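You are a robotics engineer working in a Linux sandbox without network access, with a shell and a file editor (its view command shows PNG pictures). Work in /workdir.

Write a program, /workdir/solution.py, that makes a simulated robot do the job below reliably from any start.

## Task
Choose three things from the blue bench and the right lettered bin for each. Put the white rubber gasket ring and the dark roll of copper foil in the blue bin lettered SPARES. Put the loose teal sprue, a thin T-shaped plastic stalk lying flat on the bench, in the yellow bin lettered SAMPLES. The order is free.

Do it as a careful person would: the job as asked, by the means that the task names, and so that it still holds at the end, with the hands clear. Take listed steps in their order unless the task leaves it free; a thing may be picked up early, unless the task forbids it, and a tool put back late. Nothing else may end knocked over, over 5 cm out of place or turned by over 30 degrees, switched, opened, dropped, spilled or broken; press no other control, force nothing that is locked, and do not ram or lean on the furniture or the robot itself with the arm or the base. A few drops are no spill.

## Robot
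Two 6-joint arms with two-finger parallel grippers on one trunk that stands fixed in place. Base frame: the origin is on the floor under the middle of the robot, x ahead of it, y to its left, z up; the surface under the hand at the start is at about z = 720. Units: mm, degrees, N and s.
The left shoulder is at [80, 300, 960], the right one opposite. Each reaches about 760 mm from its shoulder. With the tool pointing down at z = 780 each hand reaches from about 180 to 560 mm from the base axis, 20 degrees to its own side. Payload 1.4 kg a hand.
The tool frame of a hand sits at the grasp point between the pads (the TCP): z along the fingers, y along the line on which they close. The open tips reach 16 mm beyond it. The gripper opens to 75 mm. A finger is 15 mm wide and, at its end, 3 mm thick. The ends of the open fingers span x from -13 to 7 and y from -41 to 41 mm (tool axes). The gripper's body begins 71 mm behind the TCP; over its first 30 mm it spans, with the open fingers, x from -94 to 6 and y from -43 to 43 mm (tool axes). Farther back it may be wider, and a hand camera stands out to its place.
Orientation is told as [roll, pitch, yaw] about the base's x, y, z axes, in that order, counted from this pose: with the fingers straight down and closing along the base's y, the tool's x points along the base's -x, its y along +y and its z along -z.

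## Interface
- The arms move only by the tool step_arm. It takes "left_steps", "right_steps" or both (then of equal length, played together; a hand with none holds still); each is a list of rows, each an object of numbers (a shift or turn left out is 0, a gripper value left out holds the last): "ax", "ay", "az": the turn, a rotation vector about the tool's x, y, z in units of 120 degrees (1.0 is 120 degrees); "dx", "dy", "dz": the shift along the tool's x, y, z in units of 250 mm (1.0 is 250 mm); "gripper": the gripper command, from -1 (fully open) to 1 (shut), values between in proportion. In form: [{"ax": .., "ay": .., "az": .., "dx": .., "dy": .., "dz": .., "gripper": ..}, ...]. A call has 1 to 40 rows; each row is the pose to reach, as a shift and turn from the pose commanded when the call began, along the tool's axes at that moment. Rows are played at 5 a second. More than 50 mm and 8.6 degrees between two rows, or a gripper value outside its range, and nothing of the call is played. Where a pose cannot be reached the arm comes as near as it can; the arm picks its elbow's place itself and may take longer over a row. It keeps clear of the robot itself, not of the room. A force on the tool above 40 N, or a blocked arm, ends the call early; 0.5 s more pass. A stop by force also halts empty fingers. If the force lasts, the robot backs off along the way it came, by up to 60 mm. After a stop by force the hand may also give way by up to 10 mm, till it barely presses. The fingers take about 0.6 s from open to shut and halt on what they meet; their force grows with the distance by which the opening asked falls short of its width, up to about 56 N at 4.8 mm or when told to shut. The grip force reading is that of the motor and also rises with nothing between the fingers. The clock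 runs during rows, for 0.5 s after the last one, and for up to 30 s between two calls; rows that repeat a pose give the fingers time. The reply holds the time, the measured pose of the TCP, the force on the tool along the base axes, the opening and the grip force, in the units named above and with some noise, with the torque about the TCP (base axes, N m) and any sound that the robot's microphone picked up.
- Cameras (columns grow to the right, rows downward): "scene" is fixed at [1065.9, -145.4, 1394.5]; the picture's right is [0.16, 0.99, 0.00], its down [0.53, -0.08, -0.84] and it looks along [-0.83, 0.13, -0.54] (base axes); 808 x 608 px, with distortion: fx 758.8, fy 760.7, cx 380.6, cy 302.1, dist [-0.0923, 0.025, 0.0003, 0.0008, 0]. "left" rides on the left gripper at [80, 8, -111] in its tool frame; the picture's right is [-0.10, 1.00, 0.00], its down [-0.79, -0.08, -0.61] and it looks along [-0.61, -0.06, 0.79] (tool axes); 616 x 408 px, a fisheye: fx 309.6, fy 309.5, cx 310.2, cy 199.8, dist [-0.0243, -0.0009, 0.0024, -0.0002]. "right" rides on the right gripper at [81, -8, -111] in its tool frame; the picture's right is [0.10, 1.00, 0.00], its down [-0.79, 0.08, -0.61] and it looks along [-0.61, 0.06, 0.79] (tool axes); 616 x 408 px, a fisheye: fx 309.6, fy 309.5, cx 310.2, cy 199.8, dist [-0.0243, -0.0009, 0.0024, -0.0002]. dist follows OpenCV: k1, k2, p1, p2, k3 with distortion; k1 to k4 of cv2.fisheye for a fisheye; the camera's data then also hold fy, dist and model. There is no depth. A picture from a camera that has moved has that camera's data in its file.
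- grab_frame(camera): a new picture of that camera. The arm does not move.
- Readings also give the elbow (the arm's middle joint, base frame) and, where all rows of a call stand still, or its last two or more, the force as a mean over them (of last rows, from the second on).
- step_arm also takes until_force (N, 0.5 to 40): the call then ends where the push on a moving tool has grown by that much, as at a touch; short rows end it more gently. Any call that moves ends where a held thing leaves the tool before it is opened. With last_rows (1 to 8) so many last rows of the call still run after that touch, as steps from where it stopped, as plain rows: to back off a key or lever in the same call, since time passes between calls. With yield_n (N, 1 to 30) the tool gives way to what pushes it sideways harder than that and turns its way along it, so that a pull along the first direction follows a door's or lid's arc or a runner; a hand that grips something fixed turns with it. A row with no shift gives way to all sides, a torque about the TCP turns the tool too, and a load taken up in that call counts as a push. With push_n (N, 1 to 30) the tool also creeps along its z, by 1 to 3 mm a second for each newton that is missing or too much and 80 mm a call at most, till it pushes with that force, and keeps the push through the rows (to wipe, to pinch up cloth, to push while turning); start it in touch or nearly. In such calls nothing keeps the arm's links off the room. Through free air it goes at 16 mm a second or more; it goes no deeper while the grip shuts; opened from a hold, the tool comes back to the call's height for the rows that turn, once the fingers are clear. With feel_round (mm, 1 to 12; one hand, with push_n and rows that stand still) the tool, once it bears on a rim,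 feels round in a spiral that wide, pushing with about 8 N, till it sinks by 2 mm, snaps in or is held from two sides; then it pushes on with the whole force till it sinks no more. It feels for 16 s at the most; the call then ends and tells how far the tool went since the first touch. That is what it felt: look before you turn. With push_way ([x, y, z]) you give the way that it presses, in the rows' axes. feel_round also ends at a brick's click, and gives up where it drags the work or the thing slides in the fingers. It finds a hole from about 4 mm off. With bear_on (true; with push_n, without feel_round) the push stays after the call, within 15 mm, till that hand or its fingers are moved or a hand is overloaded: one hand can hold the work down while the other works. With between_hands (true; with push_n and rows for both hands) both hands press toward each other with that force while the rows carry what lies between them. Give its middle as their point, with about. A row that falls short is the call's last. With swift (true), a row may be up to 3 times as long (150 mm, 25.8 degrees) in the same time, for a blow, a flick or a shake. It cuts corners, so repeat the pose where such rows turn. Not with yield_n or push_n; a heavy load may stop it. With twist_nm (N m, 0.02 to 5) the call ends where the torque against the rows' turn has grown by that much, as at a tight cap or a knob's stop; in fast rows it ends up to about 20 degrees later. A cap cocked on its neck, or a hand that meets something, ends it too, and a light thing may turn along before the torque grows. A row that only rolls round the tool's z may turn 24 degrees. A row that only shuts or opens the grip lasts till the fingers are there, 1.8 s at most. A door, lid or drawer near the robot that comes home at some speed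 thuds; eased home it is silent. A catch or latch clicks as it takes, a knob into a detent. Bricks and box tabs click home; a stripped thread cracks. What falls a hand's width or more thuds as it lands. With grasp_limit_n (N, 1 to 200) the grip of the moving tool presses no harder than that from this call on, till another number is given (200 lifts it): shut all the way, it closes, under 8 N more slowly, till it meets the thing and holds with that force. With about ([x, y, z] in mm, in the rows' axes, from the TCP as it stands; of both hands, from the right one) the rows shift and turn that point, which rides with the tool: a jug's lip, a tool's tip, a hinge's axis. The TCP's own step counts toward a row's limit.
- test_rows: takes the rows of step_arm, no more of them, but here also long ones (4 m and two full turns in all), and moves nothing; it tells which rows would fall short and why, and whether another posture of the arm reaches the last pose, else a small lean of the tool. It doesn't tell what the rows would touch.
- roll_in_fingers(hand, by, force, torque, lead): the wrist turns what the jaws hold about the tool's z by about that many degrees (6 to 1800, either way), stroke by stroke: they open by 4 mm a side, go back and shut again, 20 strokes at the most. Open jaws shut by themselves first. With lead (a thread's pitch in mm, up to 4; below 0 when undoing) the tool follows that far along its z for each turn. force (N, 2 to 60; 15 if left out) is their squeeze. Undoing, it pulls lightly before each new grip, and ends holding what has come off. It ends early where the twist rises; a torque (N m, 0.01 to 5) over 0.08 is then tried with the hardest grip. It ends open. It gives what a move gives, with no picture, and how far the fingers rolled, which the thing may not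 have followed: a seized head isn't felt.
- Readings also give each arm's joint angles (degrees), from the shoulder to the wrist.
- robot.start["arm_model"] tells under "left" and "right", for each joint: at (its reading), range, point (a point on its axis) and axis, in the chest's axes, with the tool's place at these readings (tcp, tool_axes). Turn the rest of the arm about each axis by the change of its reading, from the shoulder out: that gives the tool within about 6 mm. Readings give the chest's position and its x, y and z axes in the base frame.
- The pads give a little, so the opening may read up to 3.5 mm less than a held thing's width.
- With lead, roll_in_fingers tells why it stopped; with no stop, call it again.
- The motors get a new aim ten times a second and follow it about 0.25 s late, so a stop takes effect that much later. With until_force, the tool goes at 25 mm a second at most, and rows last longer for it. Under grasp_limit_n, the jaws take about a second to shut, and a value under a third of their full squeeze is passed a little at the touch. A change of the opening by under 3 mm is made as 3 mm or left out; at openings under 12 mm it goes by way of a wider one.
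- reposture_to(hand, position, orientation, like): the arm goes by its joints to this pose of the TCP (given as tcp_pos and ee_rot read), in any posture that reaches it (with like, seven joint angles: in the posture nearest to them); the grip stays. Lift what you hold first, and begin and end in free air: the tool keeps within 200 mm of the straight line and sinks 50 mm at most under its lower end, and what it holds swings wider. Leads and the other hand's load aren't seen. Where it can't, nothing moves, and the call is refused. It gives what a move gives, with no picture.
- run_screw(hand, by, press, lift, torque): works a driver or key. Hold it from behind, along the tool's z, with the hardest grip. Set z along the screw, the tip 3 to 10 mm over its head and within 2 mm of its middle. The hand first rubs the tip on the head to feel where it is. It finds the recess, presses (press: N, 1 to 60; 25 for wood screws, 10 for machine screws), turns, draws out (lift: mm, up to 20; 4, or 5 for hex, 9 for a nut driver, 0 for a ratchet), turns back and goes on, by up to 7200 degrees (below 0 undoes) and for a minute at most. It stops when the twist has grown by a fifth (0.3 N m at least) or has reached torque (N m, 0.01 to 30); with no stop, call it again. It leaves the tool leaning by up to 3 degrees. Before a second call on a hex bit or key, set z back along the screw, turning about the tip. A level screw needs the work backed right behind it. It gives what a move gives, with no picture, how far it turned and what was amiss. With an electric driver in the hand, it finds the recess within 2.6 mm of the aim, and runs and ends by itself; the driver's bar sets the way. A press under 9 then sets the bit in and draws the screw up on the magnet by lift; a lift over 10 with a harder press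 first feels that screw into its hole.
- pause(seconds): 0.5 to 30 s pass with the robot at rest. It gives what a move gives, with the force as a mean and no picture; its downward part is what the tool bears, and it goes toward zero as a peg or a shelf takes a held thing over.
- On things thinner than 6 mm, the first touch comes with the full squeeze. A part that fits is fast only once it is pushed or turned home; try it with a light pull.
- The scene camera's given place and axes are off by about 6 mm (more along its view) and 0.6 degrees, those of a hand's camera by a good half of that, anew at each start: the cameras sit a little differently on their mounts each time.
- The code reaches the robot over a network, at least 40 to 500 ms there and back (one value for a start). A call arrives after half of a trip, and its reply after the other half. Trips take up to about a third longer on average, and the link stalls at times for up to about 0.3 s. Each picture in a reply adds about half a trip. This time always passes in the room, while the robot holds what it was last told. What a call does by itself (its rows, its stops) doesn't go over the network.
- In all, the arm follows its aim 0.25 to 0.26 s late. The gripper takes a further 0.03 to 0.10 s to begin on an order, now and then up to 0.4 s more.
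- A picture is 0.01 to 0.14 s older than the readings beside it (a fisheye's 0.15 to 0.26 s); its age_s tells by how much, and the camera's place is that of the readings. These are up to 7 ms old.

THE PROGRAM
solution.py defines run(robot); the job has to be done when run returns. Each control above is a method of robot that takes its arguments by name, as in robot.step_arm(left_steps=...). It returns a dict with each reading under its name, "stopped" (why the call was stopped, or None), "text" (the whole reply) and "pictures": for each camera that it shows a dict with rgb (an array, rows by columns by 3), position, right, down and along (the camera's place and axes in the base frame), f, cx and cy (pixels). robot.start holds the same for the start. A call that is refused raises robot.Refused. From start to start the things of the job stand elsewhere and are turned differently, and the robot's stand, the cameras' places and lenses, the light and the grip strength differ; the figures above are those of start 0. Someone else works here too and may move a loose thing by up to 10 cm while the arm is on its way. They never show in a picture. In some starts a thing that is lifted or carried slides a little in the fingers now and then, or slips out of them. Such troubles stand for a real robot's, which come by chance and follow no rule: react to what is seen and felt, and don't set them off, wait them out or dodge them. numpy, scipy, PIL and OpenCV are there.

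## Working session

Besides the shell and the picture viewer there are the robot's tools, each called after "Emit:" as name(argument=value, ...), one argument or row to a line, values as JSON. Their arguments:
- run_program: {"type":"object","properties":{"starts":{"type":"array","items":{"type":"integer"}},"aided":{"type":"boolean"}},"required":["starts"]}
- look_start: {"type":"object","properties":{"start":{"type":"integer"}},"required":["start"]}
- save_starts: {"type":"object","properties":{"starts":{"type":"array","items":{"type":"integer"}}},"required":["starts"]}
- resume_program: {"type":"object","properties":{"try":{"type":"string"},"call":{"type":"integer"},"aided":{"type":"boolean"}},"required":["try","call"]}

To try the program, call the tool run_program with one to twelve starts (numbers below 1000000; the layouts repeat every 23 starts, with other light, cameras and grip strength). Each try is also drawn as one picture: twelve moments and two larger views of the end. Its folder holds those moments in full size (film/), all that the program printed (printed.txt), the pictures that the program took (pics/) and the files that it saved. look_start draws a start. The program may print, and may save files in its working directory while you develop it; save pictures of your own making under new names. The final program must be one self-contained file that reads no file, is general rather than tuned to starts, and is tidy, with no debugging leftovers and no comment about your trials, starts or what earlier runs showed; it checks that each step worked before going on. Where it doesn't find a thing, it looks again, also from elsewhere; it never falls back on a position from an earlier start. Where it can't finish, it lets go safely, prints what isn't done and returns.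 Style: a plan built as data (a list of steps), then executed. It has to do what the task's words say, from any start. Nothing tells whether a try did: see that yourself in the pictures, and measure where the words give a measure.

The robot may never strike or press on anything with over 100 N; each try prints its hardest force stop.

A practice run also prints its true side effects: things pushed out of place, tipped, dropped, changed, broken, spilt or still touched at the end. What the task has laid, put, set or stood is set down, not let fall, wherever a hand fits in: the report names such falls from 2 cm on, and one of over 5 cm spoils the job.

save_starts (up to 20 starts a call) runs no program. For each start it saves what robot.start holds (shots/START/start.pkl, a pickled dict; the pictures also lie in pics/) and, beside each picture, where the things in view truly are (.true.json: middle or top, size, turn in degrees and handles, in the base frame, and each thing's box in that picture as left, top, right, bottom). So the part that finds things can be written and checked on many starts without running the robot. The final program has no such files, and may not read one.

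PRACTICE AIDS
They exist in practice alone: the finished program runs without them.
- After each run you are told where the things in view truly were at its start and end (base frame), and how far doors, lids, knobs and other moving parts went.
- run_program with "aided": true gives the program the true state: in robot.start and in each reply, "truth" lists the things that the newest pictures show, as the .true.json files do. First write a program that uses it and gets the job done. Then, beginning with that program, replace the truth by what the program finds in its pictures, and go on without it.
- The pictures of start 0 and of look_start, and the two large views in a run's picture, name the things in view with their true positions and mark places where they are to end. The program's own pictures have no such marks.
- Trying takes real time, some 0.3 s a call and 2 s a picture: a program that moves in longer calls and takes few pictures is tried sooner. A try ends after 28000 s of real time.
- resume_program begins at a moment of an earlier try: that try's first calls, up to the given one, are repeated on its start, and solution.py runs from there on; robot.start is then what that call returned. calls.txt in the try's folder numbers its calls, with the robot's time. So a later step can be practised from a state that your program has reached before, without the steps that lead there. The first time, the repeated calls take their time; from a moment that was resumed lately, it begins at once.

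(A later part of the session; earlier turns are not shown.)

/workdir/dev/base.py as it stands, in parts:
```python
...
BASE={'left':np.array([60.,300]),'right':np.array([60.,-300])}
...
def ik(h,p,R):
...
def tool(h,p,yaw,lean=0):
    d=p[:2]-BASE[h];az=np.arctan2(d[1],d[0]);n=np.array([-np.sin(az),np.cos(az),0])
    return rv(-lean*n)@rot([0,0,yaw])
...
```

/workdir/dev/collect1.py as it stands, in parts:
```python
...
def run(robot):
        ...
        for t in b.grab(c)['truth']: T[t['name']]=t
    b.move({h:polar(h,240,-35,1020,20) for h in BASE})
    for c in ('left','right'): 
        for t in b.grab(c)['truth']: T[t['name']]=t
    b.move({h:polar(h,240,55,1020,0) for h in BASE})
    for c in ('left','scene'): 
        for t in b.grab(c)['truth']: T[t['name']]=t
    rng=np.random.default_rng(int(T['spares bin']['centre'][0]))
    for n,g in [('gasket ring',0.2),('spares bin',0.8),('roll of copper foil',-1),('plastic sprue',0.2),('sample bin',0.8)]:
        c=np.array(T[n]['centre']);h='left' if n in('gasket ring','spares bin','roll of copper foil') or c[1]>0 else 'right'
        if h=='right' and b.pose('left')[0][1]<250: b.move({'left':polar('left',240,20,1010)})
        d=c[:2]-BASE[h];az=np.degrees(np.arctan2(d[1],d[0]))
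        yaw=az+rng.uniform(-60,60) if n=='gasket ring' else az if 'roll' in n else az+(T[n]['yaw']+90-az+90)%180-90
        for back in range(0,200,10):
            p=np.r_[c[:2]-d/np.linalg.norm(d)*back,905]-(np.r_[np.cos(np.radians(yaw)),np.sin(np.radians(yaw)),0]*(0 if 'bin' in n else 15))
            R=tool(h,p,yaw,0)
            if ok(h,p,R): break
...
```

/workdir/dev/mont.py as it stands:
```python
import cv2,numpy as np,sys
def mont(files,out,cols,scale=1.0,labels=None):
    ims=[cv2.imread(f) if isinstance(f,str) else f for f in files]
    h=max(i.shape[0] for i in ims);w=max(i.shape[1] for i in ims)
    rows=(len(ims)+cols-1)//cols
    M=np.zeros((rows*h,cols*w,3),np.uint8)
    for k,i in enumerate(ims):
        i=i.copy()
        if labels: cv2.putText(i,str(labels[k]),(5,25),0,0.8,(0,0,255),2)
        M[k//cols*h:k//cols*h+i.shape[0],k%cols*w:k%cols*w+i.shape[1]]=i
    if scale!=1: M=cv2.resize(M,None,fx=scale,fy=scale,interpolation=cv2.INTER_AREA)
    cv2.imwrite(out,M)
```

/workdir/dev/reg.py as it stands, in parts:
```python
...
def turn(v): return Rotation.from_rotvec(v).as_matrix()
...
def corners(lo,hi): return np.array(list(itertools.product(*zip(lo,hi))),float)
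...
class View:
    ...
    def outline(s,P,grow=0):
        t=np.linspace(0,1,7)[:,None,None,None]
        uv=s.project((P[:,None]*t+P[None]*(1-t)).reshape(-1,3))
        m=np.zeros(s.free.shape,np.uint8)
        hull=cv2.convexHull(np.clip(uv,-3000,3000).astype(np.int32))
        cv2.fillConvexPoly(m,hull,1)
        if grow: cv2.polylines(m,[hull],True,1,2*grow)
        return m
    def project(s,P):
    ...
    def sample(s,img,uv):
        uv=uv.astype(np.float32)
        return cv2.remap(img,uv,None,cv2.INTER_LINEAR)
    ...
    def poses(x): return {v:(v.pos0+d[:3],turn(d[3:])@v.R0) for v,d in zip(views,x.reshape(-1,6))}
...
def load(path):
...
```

```bash
cd /workdir; cat > dev/t6.py <<'E'
import sys,time,pickle; sys.path.insert(0,'dev')
from reg import *
from base import ik,BASE
def loadp(s):
    V,T=load(f'runs/004_start{s}/log.pkl')
    for v,(p,R,ok) in zip(V,pickle.load(open(f'runs/004_start{s}/poses.pkl','rb'))): v.pos,v.R=p,R
    return V,T
def axes(h,p,R):
    q=np.radians(ik(h,p,R));u=np.array([np.cos(q[0]),np.sin(q[0]),0]);n=np.array([-u[1],u[0],0]);Z=np.array([0,0,1.])
    B=np.r_[BASE[h],960];S=B+20*u;E=S+264*(np.sin(q[1])*u+np.cos(q[1])*Z)
    W=p-166.3*R[:,2]-44*R[:,0];a=np.cross(n,R[:,2]);a/=np.linalg.norm(a);d=np.cross(a,n)
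    J=W-74*d
    return [(B,Z),(S,n),(E,n),(J,n),(W,a),(W,R[:,2])]
if __name__=='__main__':
  np.set_printoptions(precision=1,suppress=True,linewidth=200)
  for s in range(100,112):
    V,T=loadp(s)
    for h in BASE:
        vs=[v for v in V if v.name==h]
        A=[];y=[]
        for v in vs:
            J=np.array([np.r_[np.cross(ax,v.pos0-pt)*np.pi/180,ax] for pt,ax in axes(h,v.tcp,v.tool)]).T
            M=np.zeros((6,6));M[:3,:3]=v.tool;M[3:,3:]=v.tool
            Wd=np.zeros((6,3));Wd[0,0]=Wd[1,1]=1;Wd[:3,2]=np.cross([0,0,1],v.pos0-[400,0,0])*np.pi/180;Wd[5,2]=1
            A.append(np.c_[J,M,Wd]);y.append(np.r_[v.pos-v.pos0,np.degrees(Rotation.from_matrix(v.R@v.R0.T).as_rotvec())])
        w=np.tile([1,1,1,5,5,5],len(vs));A=np.concatenate(A);y=np.concatenate(y)
        pr=np.diag(1/np.array([1,1,1,3,3,3,2,2,2,.3,.3,.3,4,4,.4]))
        x=np.linalg.lstsq(np.r_[A*w[:,None],pr],np.r_[y*w,np.zeros(15)],rcond=None)[0]
        r=(y-A@x).reshape(-1,6)
        print(s,h[0],len(vs),'q',x[:6],'mount',x[6:9],'world',x[12:],'rms',np.sqrt((r**2).mean(0)),'max',np.abs(r).max(0))
E
python3 dev/t6.py
```

```text
100 l 6 q [-0.2  0.1 -1.  -2.   0.3 -1. ] mount [-1.2  1.1 -1.5] world [-6.6  0.6  0.3] rms [0.6 0.7 0.5 0.3 0.2 0.1] max [1.1 1.1 0.8 0.4 0.5 0.2]
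100 r 4 q [ 0.3  0.4 -0.9 -2.   0.1  1.2] mount [0.8 0.4 0.1] world [-5.8 -3.1 -0.1] rms [0.7 0.3 0.7 0.1 0.1 0.2] max [1.2 0.4 1.1 0.2 0.1 0.2]
101 l 6 q [-0.4  0.3 -1.3 -2.2 -1.7  0.3] mount [ 1.3 -1.4 -3.7] world [-7.5  1.9  0.2] rms [0.7 0.5 0.7 0.2 0.2 0.1] max [1.6 0.9 1.5 0.4 0.4 0.2]
101 r 4 q [ 0.9 -0.2 -0.7 -0.2  1.8 -1.7] mount [ 0.4 -1.3 -1.8] world [1.8 3.7 0. ] rms [0.6 0.6 0.6 0.2 0.1 0.1] max [1.  0.9 0.7 0.3 0.2 0.2]
102 l 6 q [ 0.3  0.7 -1.  -0.   0.8 -3.2] mount [-2.9  0.7  0.1] world [-3.4  2.2  0.1] rms [1.2 0.9 1.3 0.5 0.4 0.1] max [2.5 1.7 1.9 0.7 1.  0.2]
102 r 4 q [ 0.8  0.2 -1.6 -1.2  1.7  0.1] mount [ 0.1  0.8 -1.6] world [-9.  -1.3 -0.3] rms [0.6 0.9 0.4 0.1 0.2 0.2] max [0.9 1.3 0.5 0.2 0.2 0.2]
103 l 6 q [ 0.2  0.2  0.4  1.5 -1.4  1.8] mount [-0.2  1.2  1.3] world [ 5.8 -5.1  0. ] rms [0.5 0.5 0.7 0.5 0.4 0.2] max [0.8 0.9 1.3 0.8 0.8 0.2]
103 r 4 q [ 0.3 -0.3 -1.2 -2.6 -2.  -3. ] mount [ 2.2  2.5 -3.6] world [-9.9 -1.8 -0.4] rms [1.2 0.8 0.7 0.1 0.2 0.2] max [1.9 1.  1.2 0.1 0.3 0.3]
104 l 6 q [ 0.3  0.1  0.   0.3 -0.   2.6] mount [-0.6  0.8 -0. ] world [ 1.1 -6.   0.4] rms [1.  1.5 0.7 0.2 0.2 0.2] max [1.6 2.5 1.3 0.4 0.3 0.4]
104 r 4 q [-0.1  0.8 -0.4 -0.9  1.6  2.2] mount [-0.4 -2.7 -0.8] world [-1.9 -0.6 -0.1] rms [1.5 0.5 3.2 0.2 0.1 0.1] max [2.  0.7 4.5 0.3 0.2 0.2]
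105 l 6 q [ 0.4  0.4 -0.9 -1.8  1.5  3.4] mount [ 3.1 -0.7 -2.1] world [-4.8  0.   0.3] rms [0.7 1.2 1.8 0.4 0.2 0.2] max [1.  2.  3.1 0.9 0.3 0.3]
105 r 4 q [-0.4  0.  -0.4 -0.  -1.2  0.4] mount [-0.5 -0.7 -0.2] world [ 0.4 -2.9  0.1] rms [0.1 0.3 0.4 0.2 0.1 0.2] max [0.2 0.4 0.6 0.3 0.2 0.2]
106 l 6 q [-0.3 -0.  -0.6 -1.9 -1.  -0.5] mount [ 2.3 -0.9 -1.6] world [-4.9  2.   0.1] rms [0.9 0.6 0.5 0.2 0.2 0.2] max [1.4 1.2 0.8 0.5 0.4 0.4]
106 r 4 q [-0.6 -0.2  1.3 -2.3 -1.2  0.2] mount [-0.9 -0.1  1.3] world [ 0.1  1.7 -0.2] rms [0.2 0.9 0.5 0.  0.1 0.1] max [0.3 1.5 1.  0.1 0.2 0.2]
107 l 6 q [ 0.8 -0.8  0.5  0.9  1.9 -0.5] mount [-0.2  2.2  0.1] world [1.8 0.1 0. ] rms [0.8 0.6 2.  0.6 0.5 0.2] max [1.2 1.  3.9 0.9 0.8 0.2]
107 r 4 q [-0.4  0.3 -0.7  1.5  0.4  3. ] mount [-1.1  3.5 -1.4] world [ 3.6 -2.5  0.3] rms [0.7 0.4 0.4 0.1 0.1 0.2] max [1.  0.5 0.6 0.1 0.2 0.2]
108 l 6 q [-0.1  0.5 -0.5  1.3 -0.7  1.8] mount [-1.1 -1.5 -0.1] world [ 1.5 -3.1  0.1] rms [0.6 1.6 1.7 0.7 0.5 0.3] max [0.9 2.5 2.7 1.4 0.9 0.6]
108 r 4 q [-0.4 -0.  -0.1  0.  -1.2  1.4] mount [-0.7  0.7 -0.7] world [-1.  -1.9  0. ] rms [0.6 0.6 0.7 0.3 0.1 0.2] max [0.9 0.9 1.  0.3 0.3 0.2]
109 l 6 q [-0.3  0.8 -0.4 -1.3 -1.2 -1.3] mount [-1.9 -1.2  1.2] world [-6.5 -0.2  0.3] rms [1.  1.1 1.5 0.2 0.2 0.2] max [1.7 1.6 2.5 0.4 0.3 0.3]
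109 r 4 q [ 0.8  0.4 -1.3 -0.5  1.9 -1.8] mount [-1.8  2.3 -0.6] world [-4.8  1.1 -0.2] rms [0.7 0.7 0.3 0.3 0.2 0.2] max [1.1 1.  0.4 0.5 0.2 0.3]
110 l 8 q [-0.2  0.1 -0.5  1.3  0.3  1. ] mount [-0.1 -1.7 -0.4] world [ 0.1  0.7 -0.1] rms [0.5 0.8 0.8 0.4 0.4 0.2] max [0.9 1.3 1.3 0.7 0.7 0.3]
110 r 2 q [ 0.3 -0.8  0.3 -0.2  0.6  0.4] mount [ 0.6 -0.1  0.5] world [ 1.5 -1.5  0.2] rms [0.1 0.5 0.6 0.1 0.2 0. ] max [0.2 0.5 0.7 0.2 0.3 0. ]
111 l 6 q [-0.1 -0.   0.   3.7 -1.3 -2.5] mount [ 0.3  2.4 -1.2] world [ 7.6 -0.8 -0.4] rms [0.7 1.6 2.6 0.7 0.6 0.1] max [1.1 2.7 5.2 1.1 1.1 0.2]
111 r 4 q [-0.6 -0.2  0.3  1.1 -1.5 -0.5] mount [-1.4 -0.2  0.9] world [2.2 0.2 0. ] rms [0.6 0.3 0.9 0.2 0.1 0.1] max [0.8 0.5 1.4 0.3 0.2 0.2]
```

```bash
cd /workdir
cat > dev/t7.py <<'E'
import sys,time,pickle; sys.path.insert(0,'dev')
from t6 import *
from mont import *
ims=[]
def crop(v,sc=3):
    im=cv2.resize((255*(v.rgb[...,::-1]/255.)**0.6).astype(np.uint8),None,fx=sc,fy=sc,interpolation=cv2.INTER_CUBIC)
    for s in(-1,1):
        y=s*v.width/2
        for l in [np.linspace([7,y,-50],[7,y,16],8),np.linspace([7,y,16],[-13,y,16],5),np.linspace([-3,y,0],[-3,y+s,0],2)]:
            uv=((l@v.tool.T+v.tcp));v2=v;p,R=v.pos,v.R;v.pos,v.R=v.pos0,v.R0;uv=(v.project(uv)+.5)*sc-.5;v.pos,v.R=p,R
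            cv2.polylines(im,[np.round(uv*8).astype(np.int32)],False,(0,0,255),1,cv2.LINE_AA,3)
    return im[140*sc:340*sc,170*sc:490*sc]
for s in (100,103,105):
    V,T=loadp(s); ims+=[crop(V[0]),crop(V[9])]
mont(ims,'view/a.png',2)
E
python3 dev/t7.py
```

```text
(no output)
```

View /workdir/view/a.png

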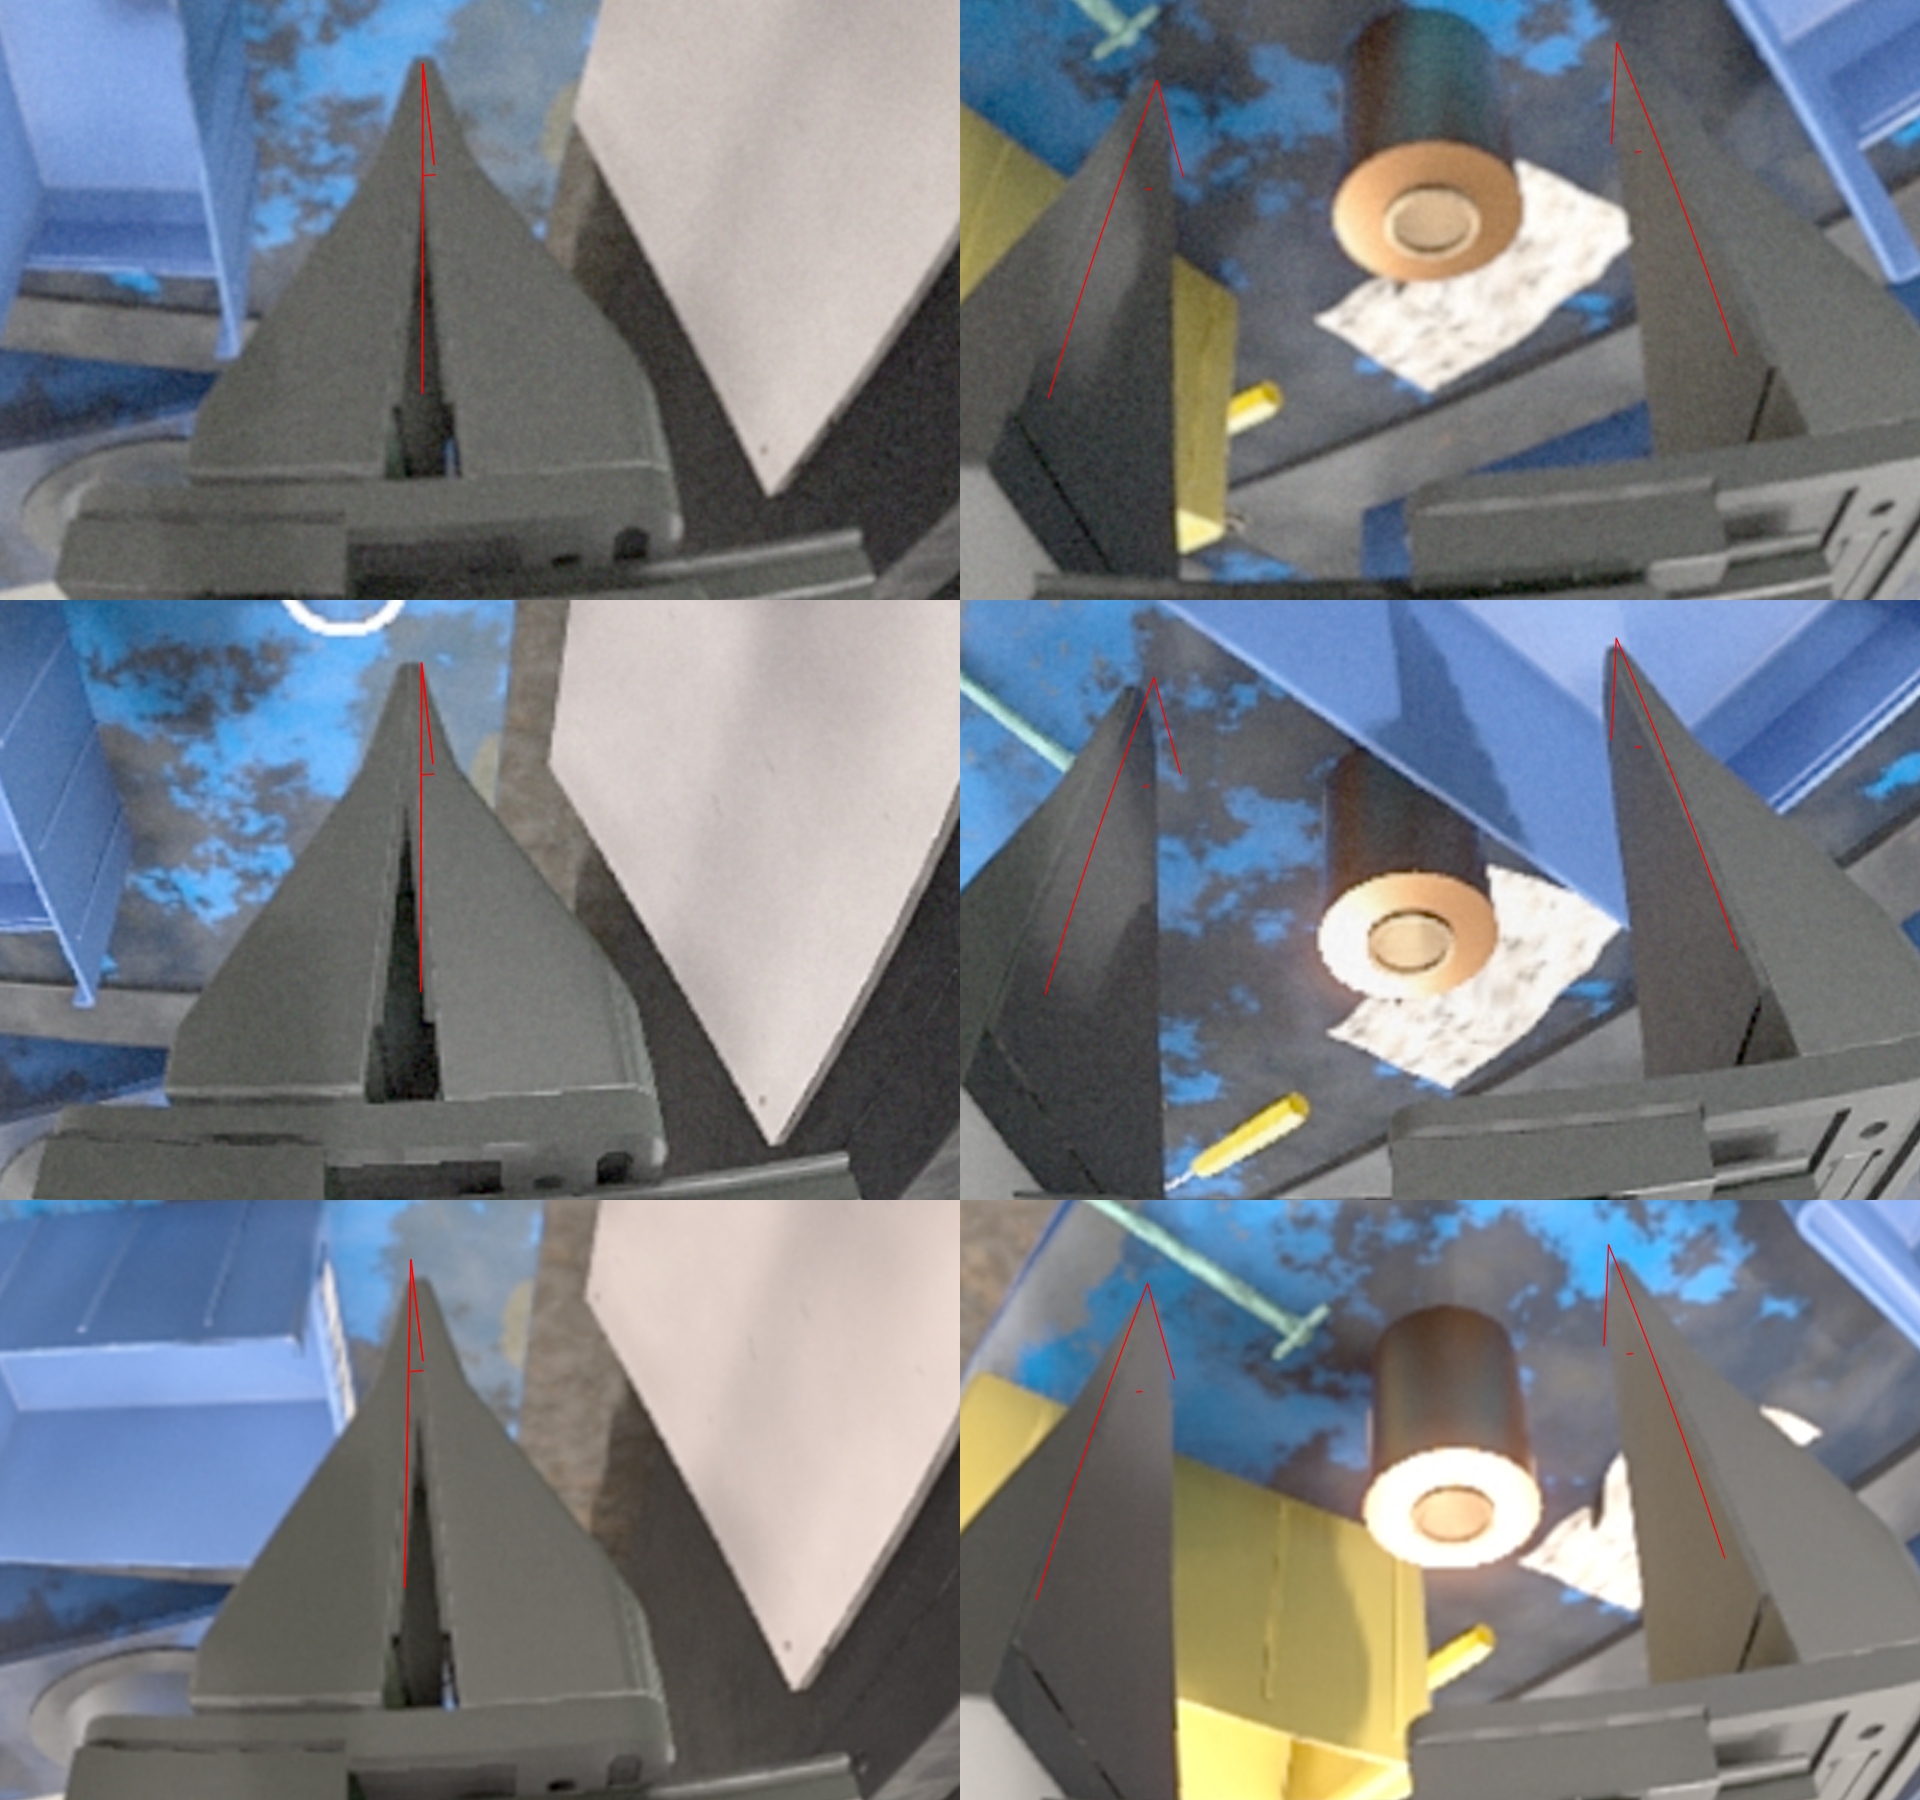

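```bash
cd /workdir; cat > dev/t8.py <<'E'
import sys,time,pickle; sys.path.insert(0,'dev')
from t6 import *
from mont import *
def panel(v,c,yaw,kind,val,sc=2.2):
    a=np.radians(yaw+90);ex=np.array([np.cos(a),np.sin(a),0]);ey=np.array([-ex[1],ex[0],0]);Z=np.array([0,0,1.]);o=np.r_[c[:2],720]
    U,Vv=np.meshgrid(np.arange(-140,140,1/sc),np.arange(-100,100,1/sc))
    U=U[...,None];Vv=Vv[...,None]
    P={'z':o+U*ex+Vv*ey+val*Z,'y':o+U*ex+val*ey+(60-Vv)*Z,'x':o+val*ex+U*ey+(60-Vv)*Z}[kind]
    im=v.sample(v.rgb[...,::-1].copy(),v.project(P))
    for k in range(-120,121,20): cv2.line(im,(int((k+140)*sc),0),(int((k+140)*sc),12 if k else 30),(0,0,255))
    for k in range(-80,81,20): cv2.line(im,(0,int((k+100)*sc)),(12 if k else 30,int((k+100)*sc)),(0,0,255))
    return im
ims=[]
for s,k,n,kind,val in [(100,4,'sample bin','z',125),(100,4,'sample bin','z',5),(103,1,'sample bin','z',125),(100,3,'sample bin','y',-73),(101,3,'sample bin','x',117),(105,2,'spares bin','y',-73),(105,2,'spares bin','z',125),(100,2,'spares bin','x',117),(100,0,'spares bin','z',125)]:
    V,T=loadp(s);t=T[n];c=np.array(t['centre']);v=V[k]
    a=np.radians(t['yaw']+90);ex=np.array([np.cos(a),np.sin(a),0]);ey=np.array([-ex[1],ex[0],0])
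    print((np.array(t['handles'][0])-c)@ex,(v.pos-c)@ex,(v.pos-c)@ey)
    if kind!='z': val=abs(val)*np.sign((v.pos-c)@(ex if kind=='x' else ey))
    ims.append(panel(v,c,t['yaw'],kind,val))
mont(ims,'view/a.png',3)
E
python3 dev/t8.py
```

```text
-114.62983763119499 -306.9561116477167 56.079983865418924
-114.62983763119499 -306.9561116477167 56.079983865418924
-114.82558863457918 -77.20653717617816 273.9421061197341
-114.62983763119499 -266.0492223413251 432.3794865611813
-114.93271525505715 393.55620529949584 -279.70213327189356
-114.52530916792735 -478.2372070865094 73.8294415071642
-114.52530916792735 -478.2372070865094 73.8294415071642
-114.28035351957296 -392.6288795064677 -276.27896390625995
-114.28035351957296 259.517815884945 -157.95644122261425
```

View /workdir/view/a.png

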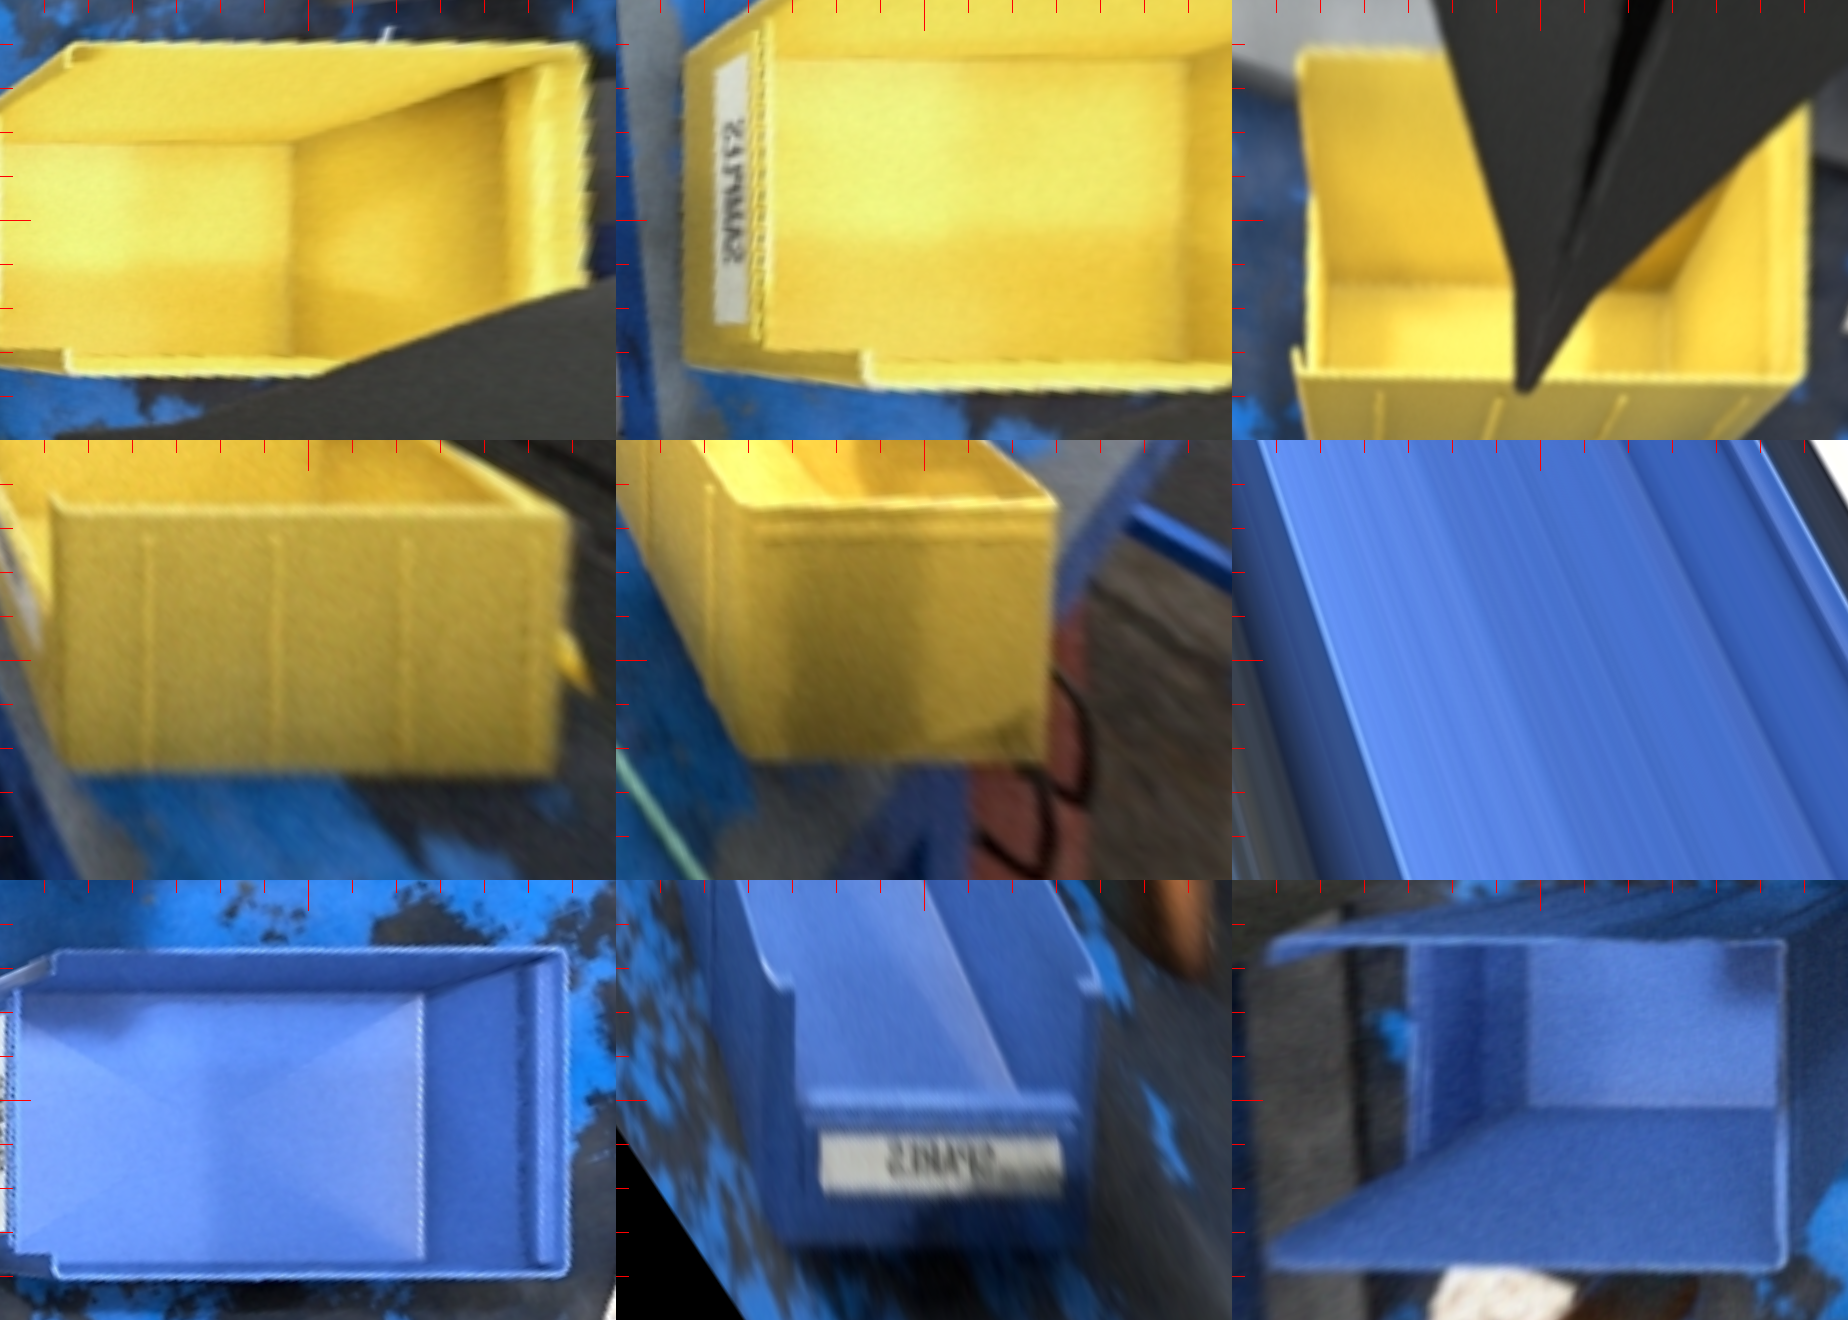

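```bash
cd /workdir
cat > dev/t9.py <<'E'
import sys,time,pickle; sys.path.insert(0,'dev')
from t6 import *
from mont import *
ims=[]
def feats(v):
    f=cv2.GaussianBlur(v.rgb.astype(np.float32),(0,0),1.0);r,g,b=f[...,0],f[...,1],f[...,2]
    sat=(b-r)/(b+10);hue=(g-r)/np.maximum(b-r,5)
    return sat,hue,b
for s,k in [(100,2),(101,2),(102,0),(103,0),(104,2),(105,3),(106,2),(107,0),(108,3)]:
    V,T=loadp(s);v=V[k]
    sat,hue,b=feats(v)
    H=np.zeros((2,150,150))
    ms=[]
    for n in ('spares bin','sample bin'):
        t=T[n];P=corners((-75,-117,-62),(75,117,62))@turn([0,0,np.radians(t['yaw'])]).T+t['centre']
        ms.append(v.outline(P))
    inb=cv2.erode(ms[0],np.ones((13,13),np.uint8))*v.free>0
    c=np.array(T['gasket ring']['centre'])
    bench=v.outline(corners(c+[-55,-900,-3],c+[290,60,-3]))*(1-cv2.dilate(ms[0]|ms[1],np.ones((13,13),np.uint8)))*v.free>0
    hist=[np.histogram2d(hue[m],sat[m],150,[[0,.8],[0,1]])[0] for m in (inb,bench)]
    im=np.dstack([np.zeros((150,150))]+[np.log1p(h)/np.log1p(h.max()) for h in hist[::-1]])
    im=cv2.resize((im*255).astype(np.uint8),(400,400),interpolation=0)
    cv2.putText(im,f'{s} {v.name}',(5,15),0,.5,(255,255,255))
    for q in range(1,8): cv2.line(im,(0,q*50),(8,q*50),(255,255,255))
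    ims.append(im)
mont(ims,'view/a.png',5,0.9)
E
python3 dev/t9.py
```

```text
(no output)
```

View /workdir/view/a.png

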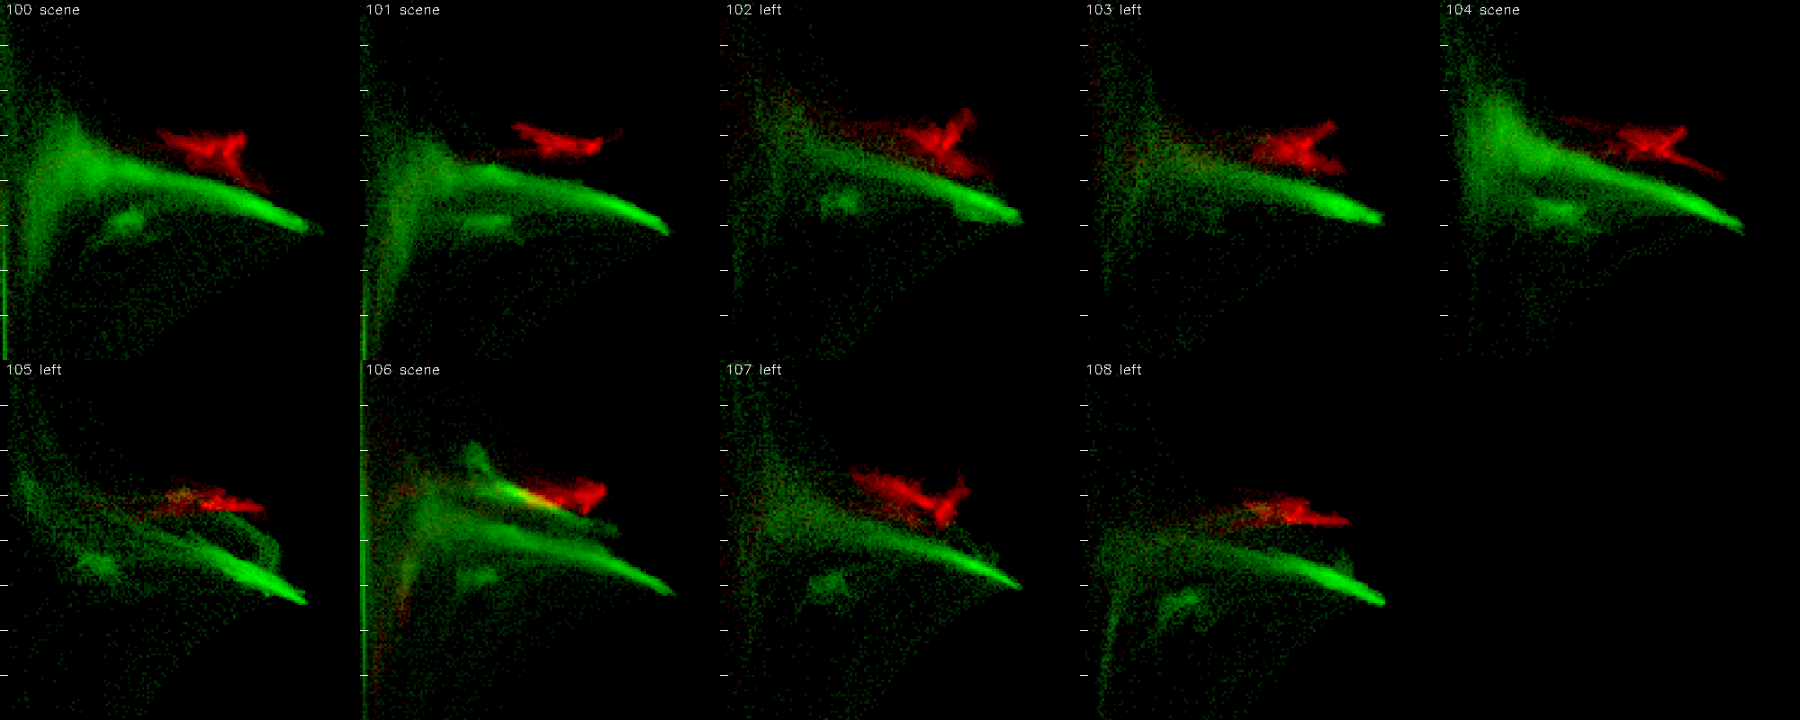

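```bash
cd /workdir; cat > dev/t10.py <<'E'
import sys,time,pickle; sys.path.insert(0,'dev')
from t6 import *
from mont import *
def ramp(x,a,b): return np.clip((x-a)/(b-a),0,1)
def colours(rgb):
    r,g,b=cv2.split(cv2.GaussianBlur(rgb.astype(np.float32),(0,0),0.8))
    sat=(b-r)/(b+10);hue=(g-r)/np.maximum(b-r,5)-0.2*sat
    paint=(sat>0.6)&(b>90)&(b<250)&(hue>0.255)&(hue<0.42)
    ref=np.median(hue[paint]) if paint.sum()>500 else 0.31
    print(round(float(ref),3),end=' ')
    return dict(blue=ramp(ref-hue,0.03,0.07)*ramp(sat,0.22,0.36)*ramp(b,25,45),
      yellow=ramp((g-b)/(g+15),0.18,0.32)*ramp(g/(r+5),0.62,0.72)*ramp(g/(r+5),1.25,1.1)*ramp(g,45,70),
      copper=ramp((r-b)/(r+15),0.2,0.36)*ramp((r-g)/(r+15),0.08,0.18)*ramp(r,50,85),
      teal=ramp((g-np.maximum(r,0.82*b))/(g+20),0.02,0.1)*ramp(b/(g+1),0.65,0.8)*ramp(g,60,110),
      white=ramp(np.minimum(np.minimum(r,g),b),90,170))
ims=[]
for s,k in [(100,2),(102,0),(105,9),(106,2),(107,11),(108,3)]:
    V,T=loadp(s);v=V[k];C=colours(v.rgb)
    im=C['blue'][...,None]*[255,60,0]+C['yellow'][...,None]*[0,200,200]+C['copper'][...,None]*[0,0,255]+C['teal'][...,None]*[0,255,0]+C['white'][...,None]*[70,70,70]
    ims+=[cv2.resize(x,(616,430),interpolation=cv2.INTER_AREA) for x in (v.rgb[...,::-1],np.clip(im,0,255).astype(np.uint8))]
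mont(ims,'view/a.png',4,0.8)
E
python3 dev/t10.py
```

```text
0.318 0.3 0.325 0.315 0.324 0.347 
```

View /workdir/view/a.png

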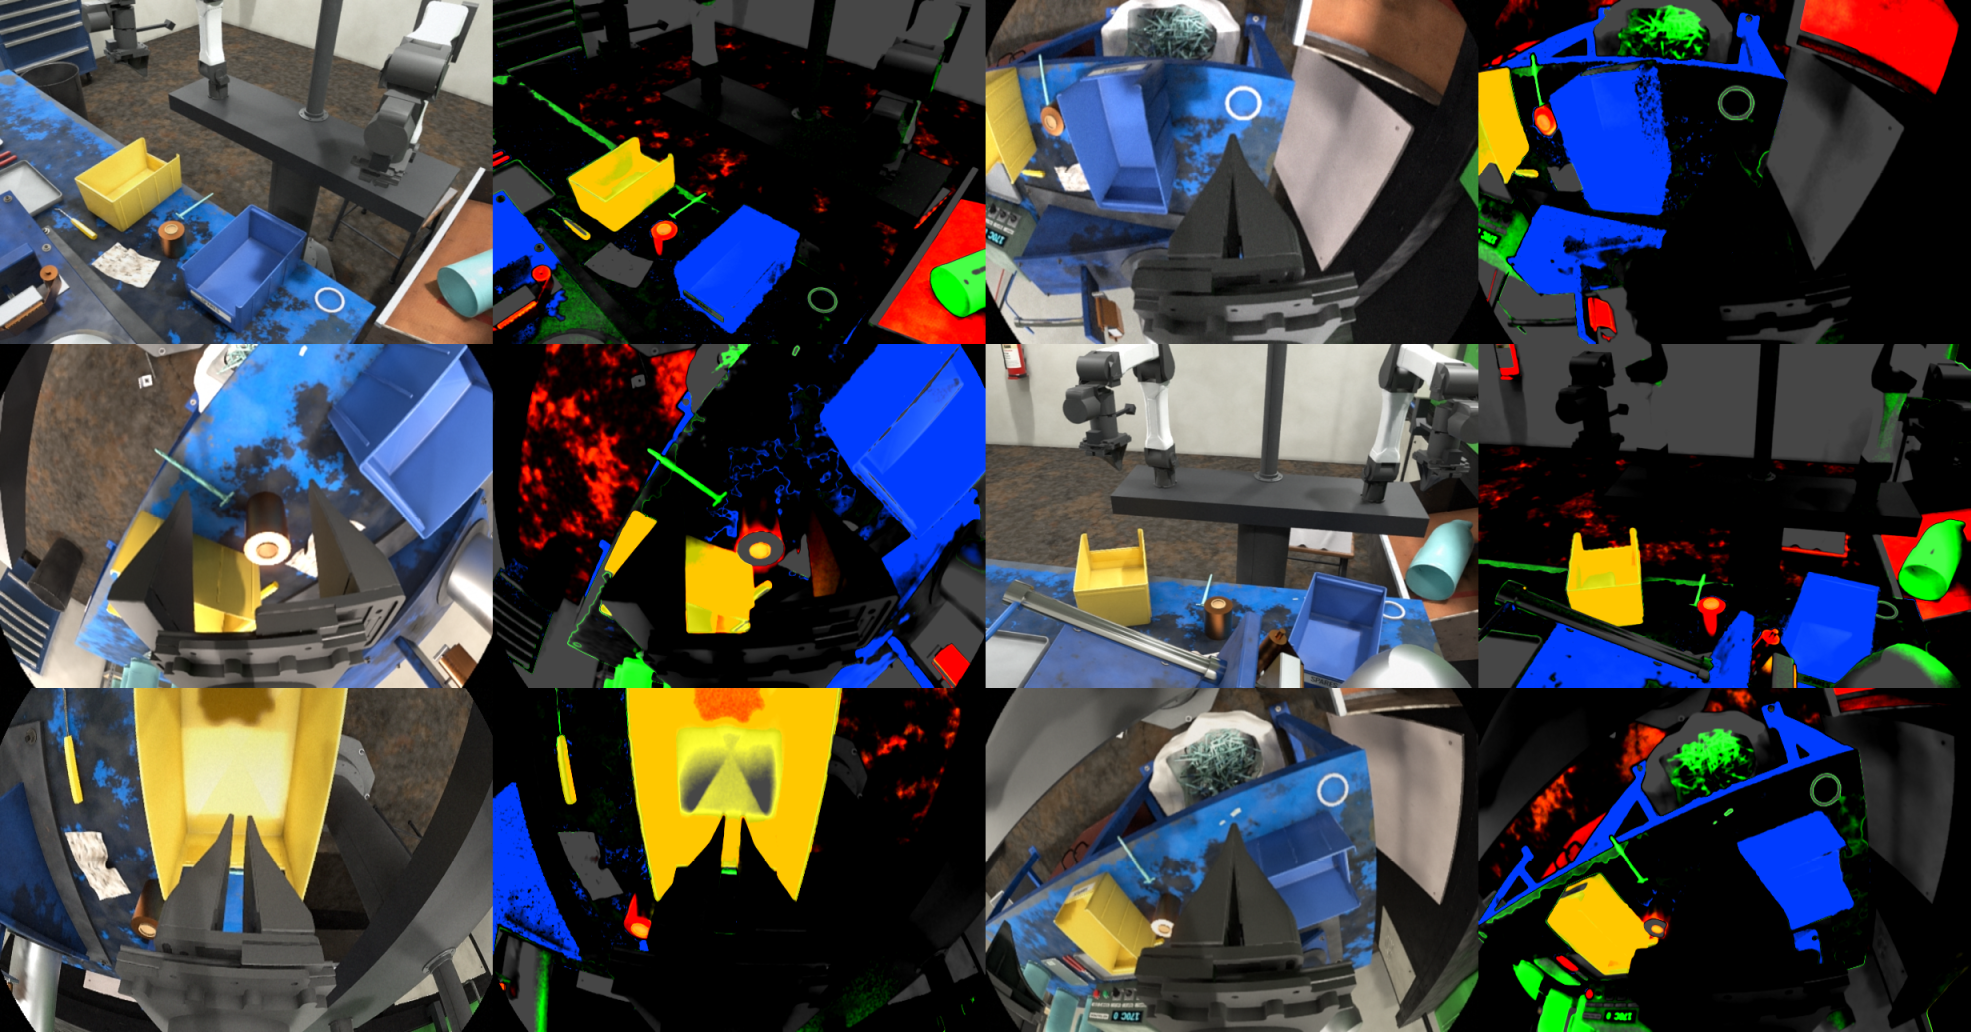

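```bash
cd /workdir
cut -c1-150 runs/004_start103/out.txt | grep -v "^right.*1020\|^right.*990"; python3 - <<'E'
import re,glob,numpy as np
A=[];B=[]
for f in glob.glob('/workdir/runs/004_*/out.txt'):
    L=[l for l in open(f) if '905.]' in l]
    E=[np.array(re.search(r'err \[(.*?)\] \[(.*?)\]',l).expand(r'\1 \2').split(),float) for l in L]
    A+=E[::2];B+=E[1::2]
for X in (A,B): X=np.array(X);print(X.mean(0).round(1),X.std(0).round(1),np.abs(X).max(0))
E
```

```text
left 1.7 None [398. 301. 990.] err [-0.1  0.4 -3.6] [-0.   0.4  0. ] F [-2.6, 0.3, -2.7] w 75.1 0.1
left 3.4 None [ 296.  342. 1020.] err [3.  0.6 2.5] [ 0.1 -0.5 -0.2] F [2.6, -1.2, 2.6] w 0.0 44.7
left 7.5 None [ 257.  162. 1020.] err [-3.2  0.1 -0.2] [-0.3  0.4  0.1] F [-1.7, 3.9, -2.6] w 0.0 44.9
left 11.2 None [ 198.  497. 1020.] err [-2.8 -3.2  1.7] [ 0.4  0.2 -0.2] F [-2.9, -5.6, -4.3] w 0.0 44.9
left 13.2 None [197. 497. 950.] err [1.1 2.9 2.5] [ 0.4 -0.4 -0.1] F [0.6, 0.3, 1.3] w 0.0 45.3
left 17.2 None [396. 327. 905.] err [2.1 1.9 0.7] [-0.7 -0.2  0.7] F [-8.0, 1.4, -2.6] w 30.1 0.2
left 18.3 None [396. 327. 905.] err [ 2.7 -0.6  1. ] [-0.2 -0.4 -0.1] F [0.8, 1.5, 1.1] w 30.1 0.0
left 21.3 None [399. 326. 950.] err [-1.8 -2.7 -0.4] [ 0.2  0.3 -0.9] F [-4.2, -0.6, -2.7] w 30.1 0.0
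left 23.8 None [458. 112. 905.] err [ 2.1  1.4 -0.1] [-0.1 -0.3  0.2] F [-8.1, 2.6, -2.1] w 7.9 0.2
left 24.8 None [458. 112. 905.] err [2.2 0.7 0.1] [-0.2 -0.3  0.2] F [-2.1, 0.4, -0.7] w 7.9 0.2
left 26.9 None [377. 151. 950.] err [-1.   0.1 -4.3] [0.7 1.5 0.5] F [5.4, -2.5, 2.0] w 7.9 0.1
left 28.8 None [419.  46. 905.] err [ 0.6 -0.2  6.8] [-0.8 -1.1  0.1] F [-6.8, 5.4, -2.1] w 74.9 0.1
left 29.9 None [419.  46. 905.] err [-1.3 -0.2  0.5] [ 0.2  0.2 -0.3] F [-12.4, 10.1, -2.8] w 74.9 0.1
left 33.7 None [ 286.  382. 1010.] err [ 2.7 -1.5 -7.9] [ 0.3  1.  -0.5] F [0.1, -0.2, -2.4] w 74.9 0.0
right 35.1 None [ 199. -496.  950.] err [ 1.9 -3.2  1.3] [-0.4 -0.4 -0.2] F [0.5, 0.0, 1.9] w 0.0 42.9
right 39.0 None [ 374. -117.  905.] err [-2.9  2.   1.9] [ 0.6 -0.  -0.1] F [-4.3, -2.3, -0.6] w 30.1 0.0
right 40.0 None [ 374. -117.  905.] err [-0.2  1.4 -0.3] [0.2 0.  0.2] F [-4.7, -2.7, -0.9] w 30.1 0.1
right 42.2 None [ 362. -123.  950.] err [ 1.8 -1.6 -7.1] [-0.8  1.2 -0.4] F [-0.1, -0.2, -1.7] w 30.1 0.0
right 45.0 None [ 497. -358.  905.] err [0.4 2.4 9. ] [ 0.2 -1.1 -0. ] F [-7.3, 0.2, -2.0] w 7.9 0.1
right 46.1 None [ 497. -358.  905.] err [-0.1  0.9 -0.1] [0.3 0.1 0.4] F [-6.1, 0.8, -1.3] w 7.9 0.0
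[ 0.  -0.   4.3 -0.1 -0.5  0.1] [3.1 2.1 4.  0.6 0.6 0.6] [12.4  7.9 16.1  2.1  3.2  1.3]
[ 0.7 -0.   0.4  0.  -0.2 -0. ] [2.9 1.1 1.7 0.3 0.7 0.2] [21.1  4.   6.9  0.7  5.4  0.4]
```

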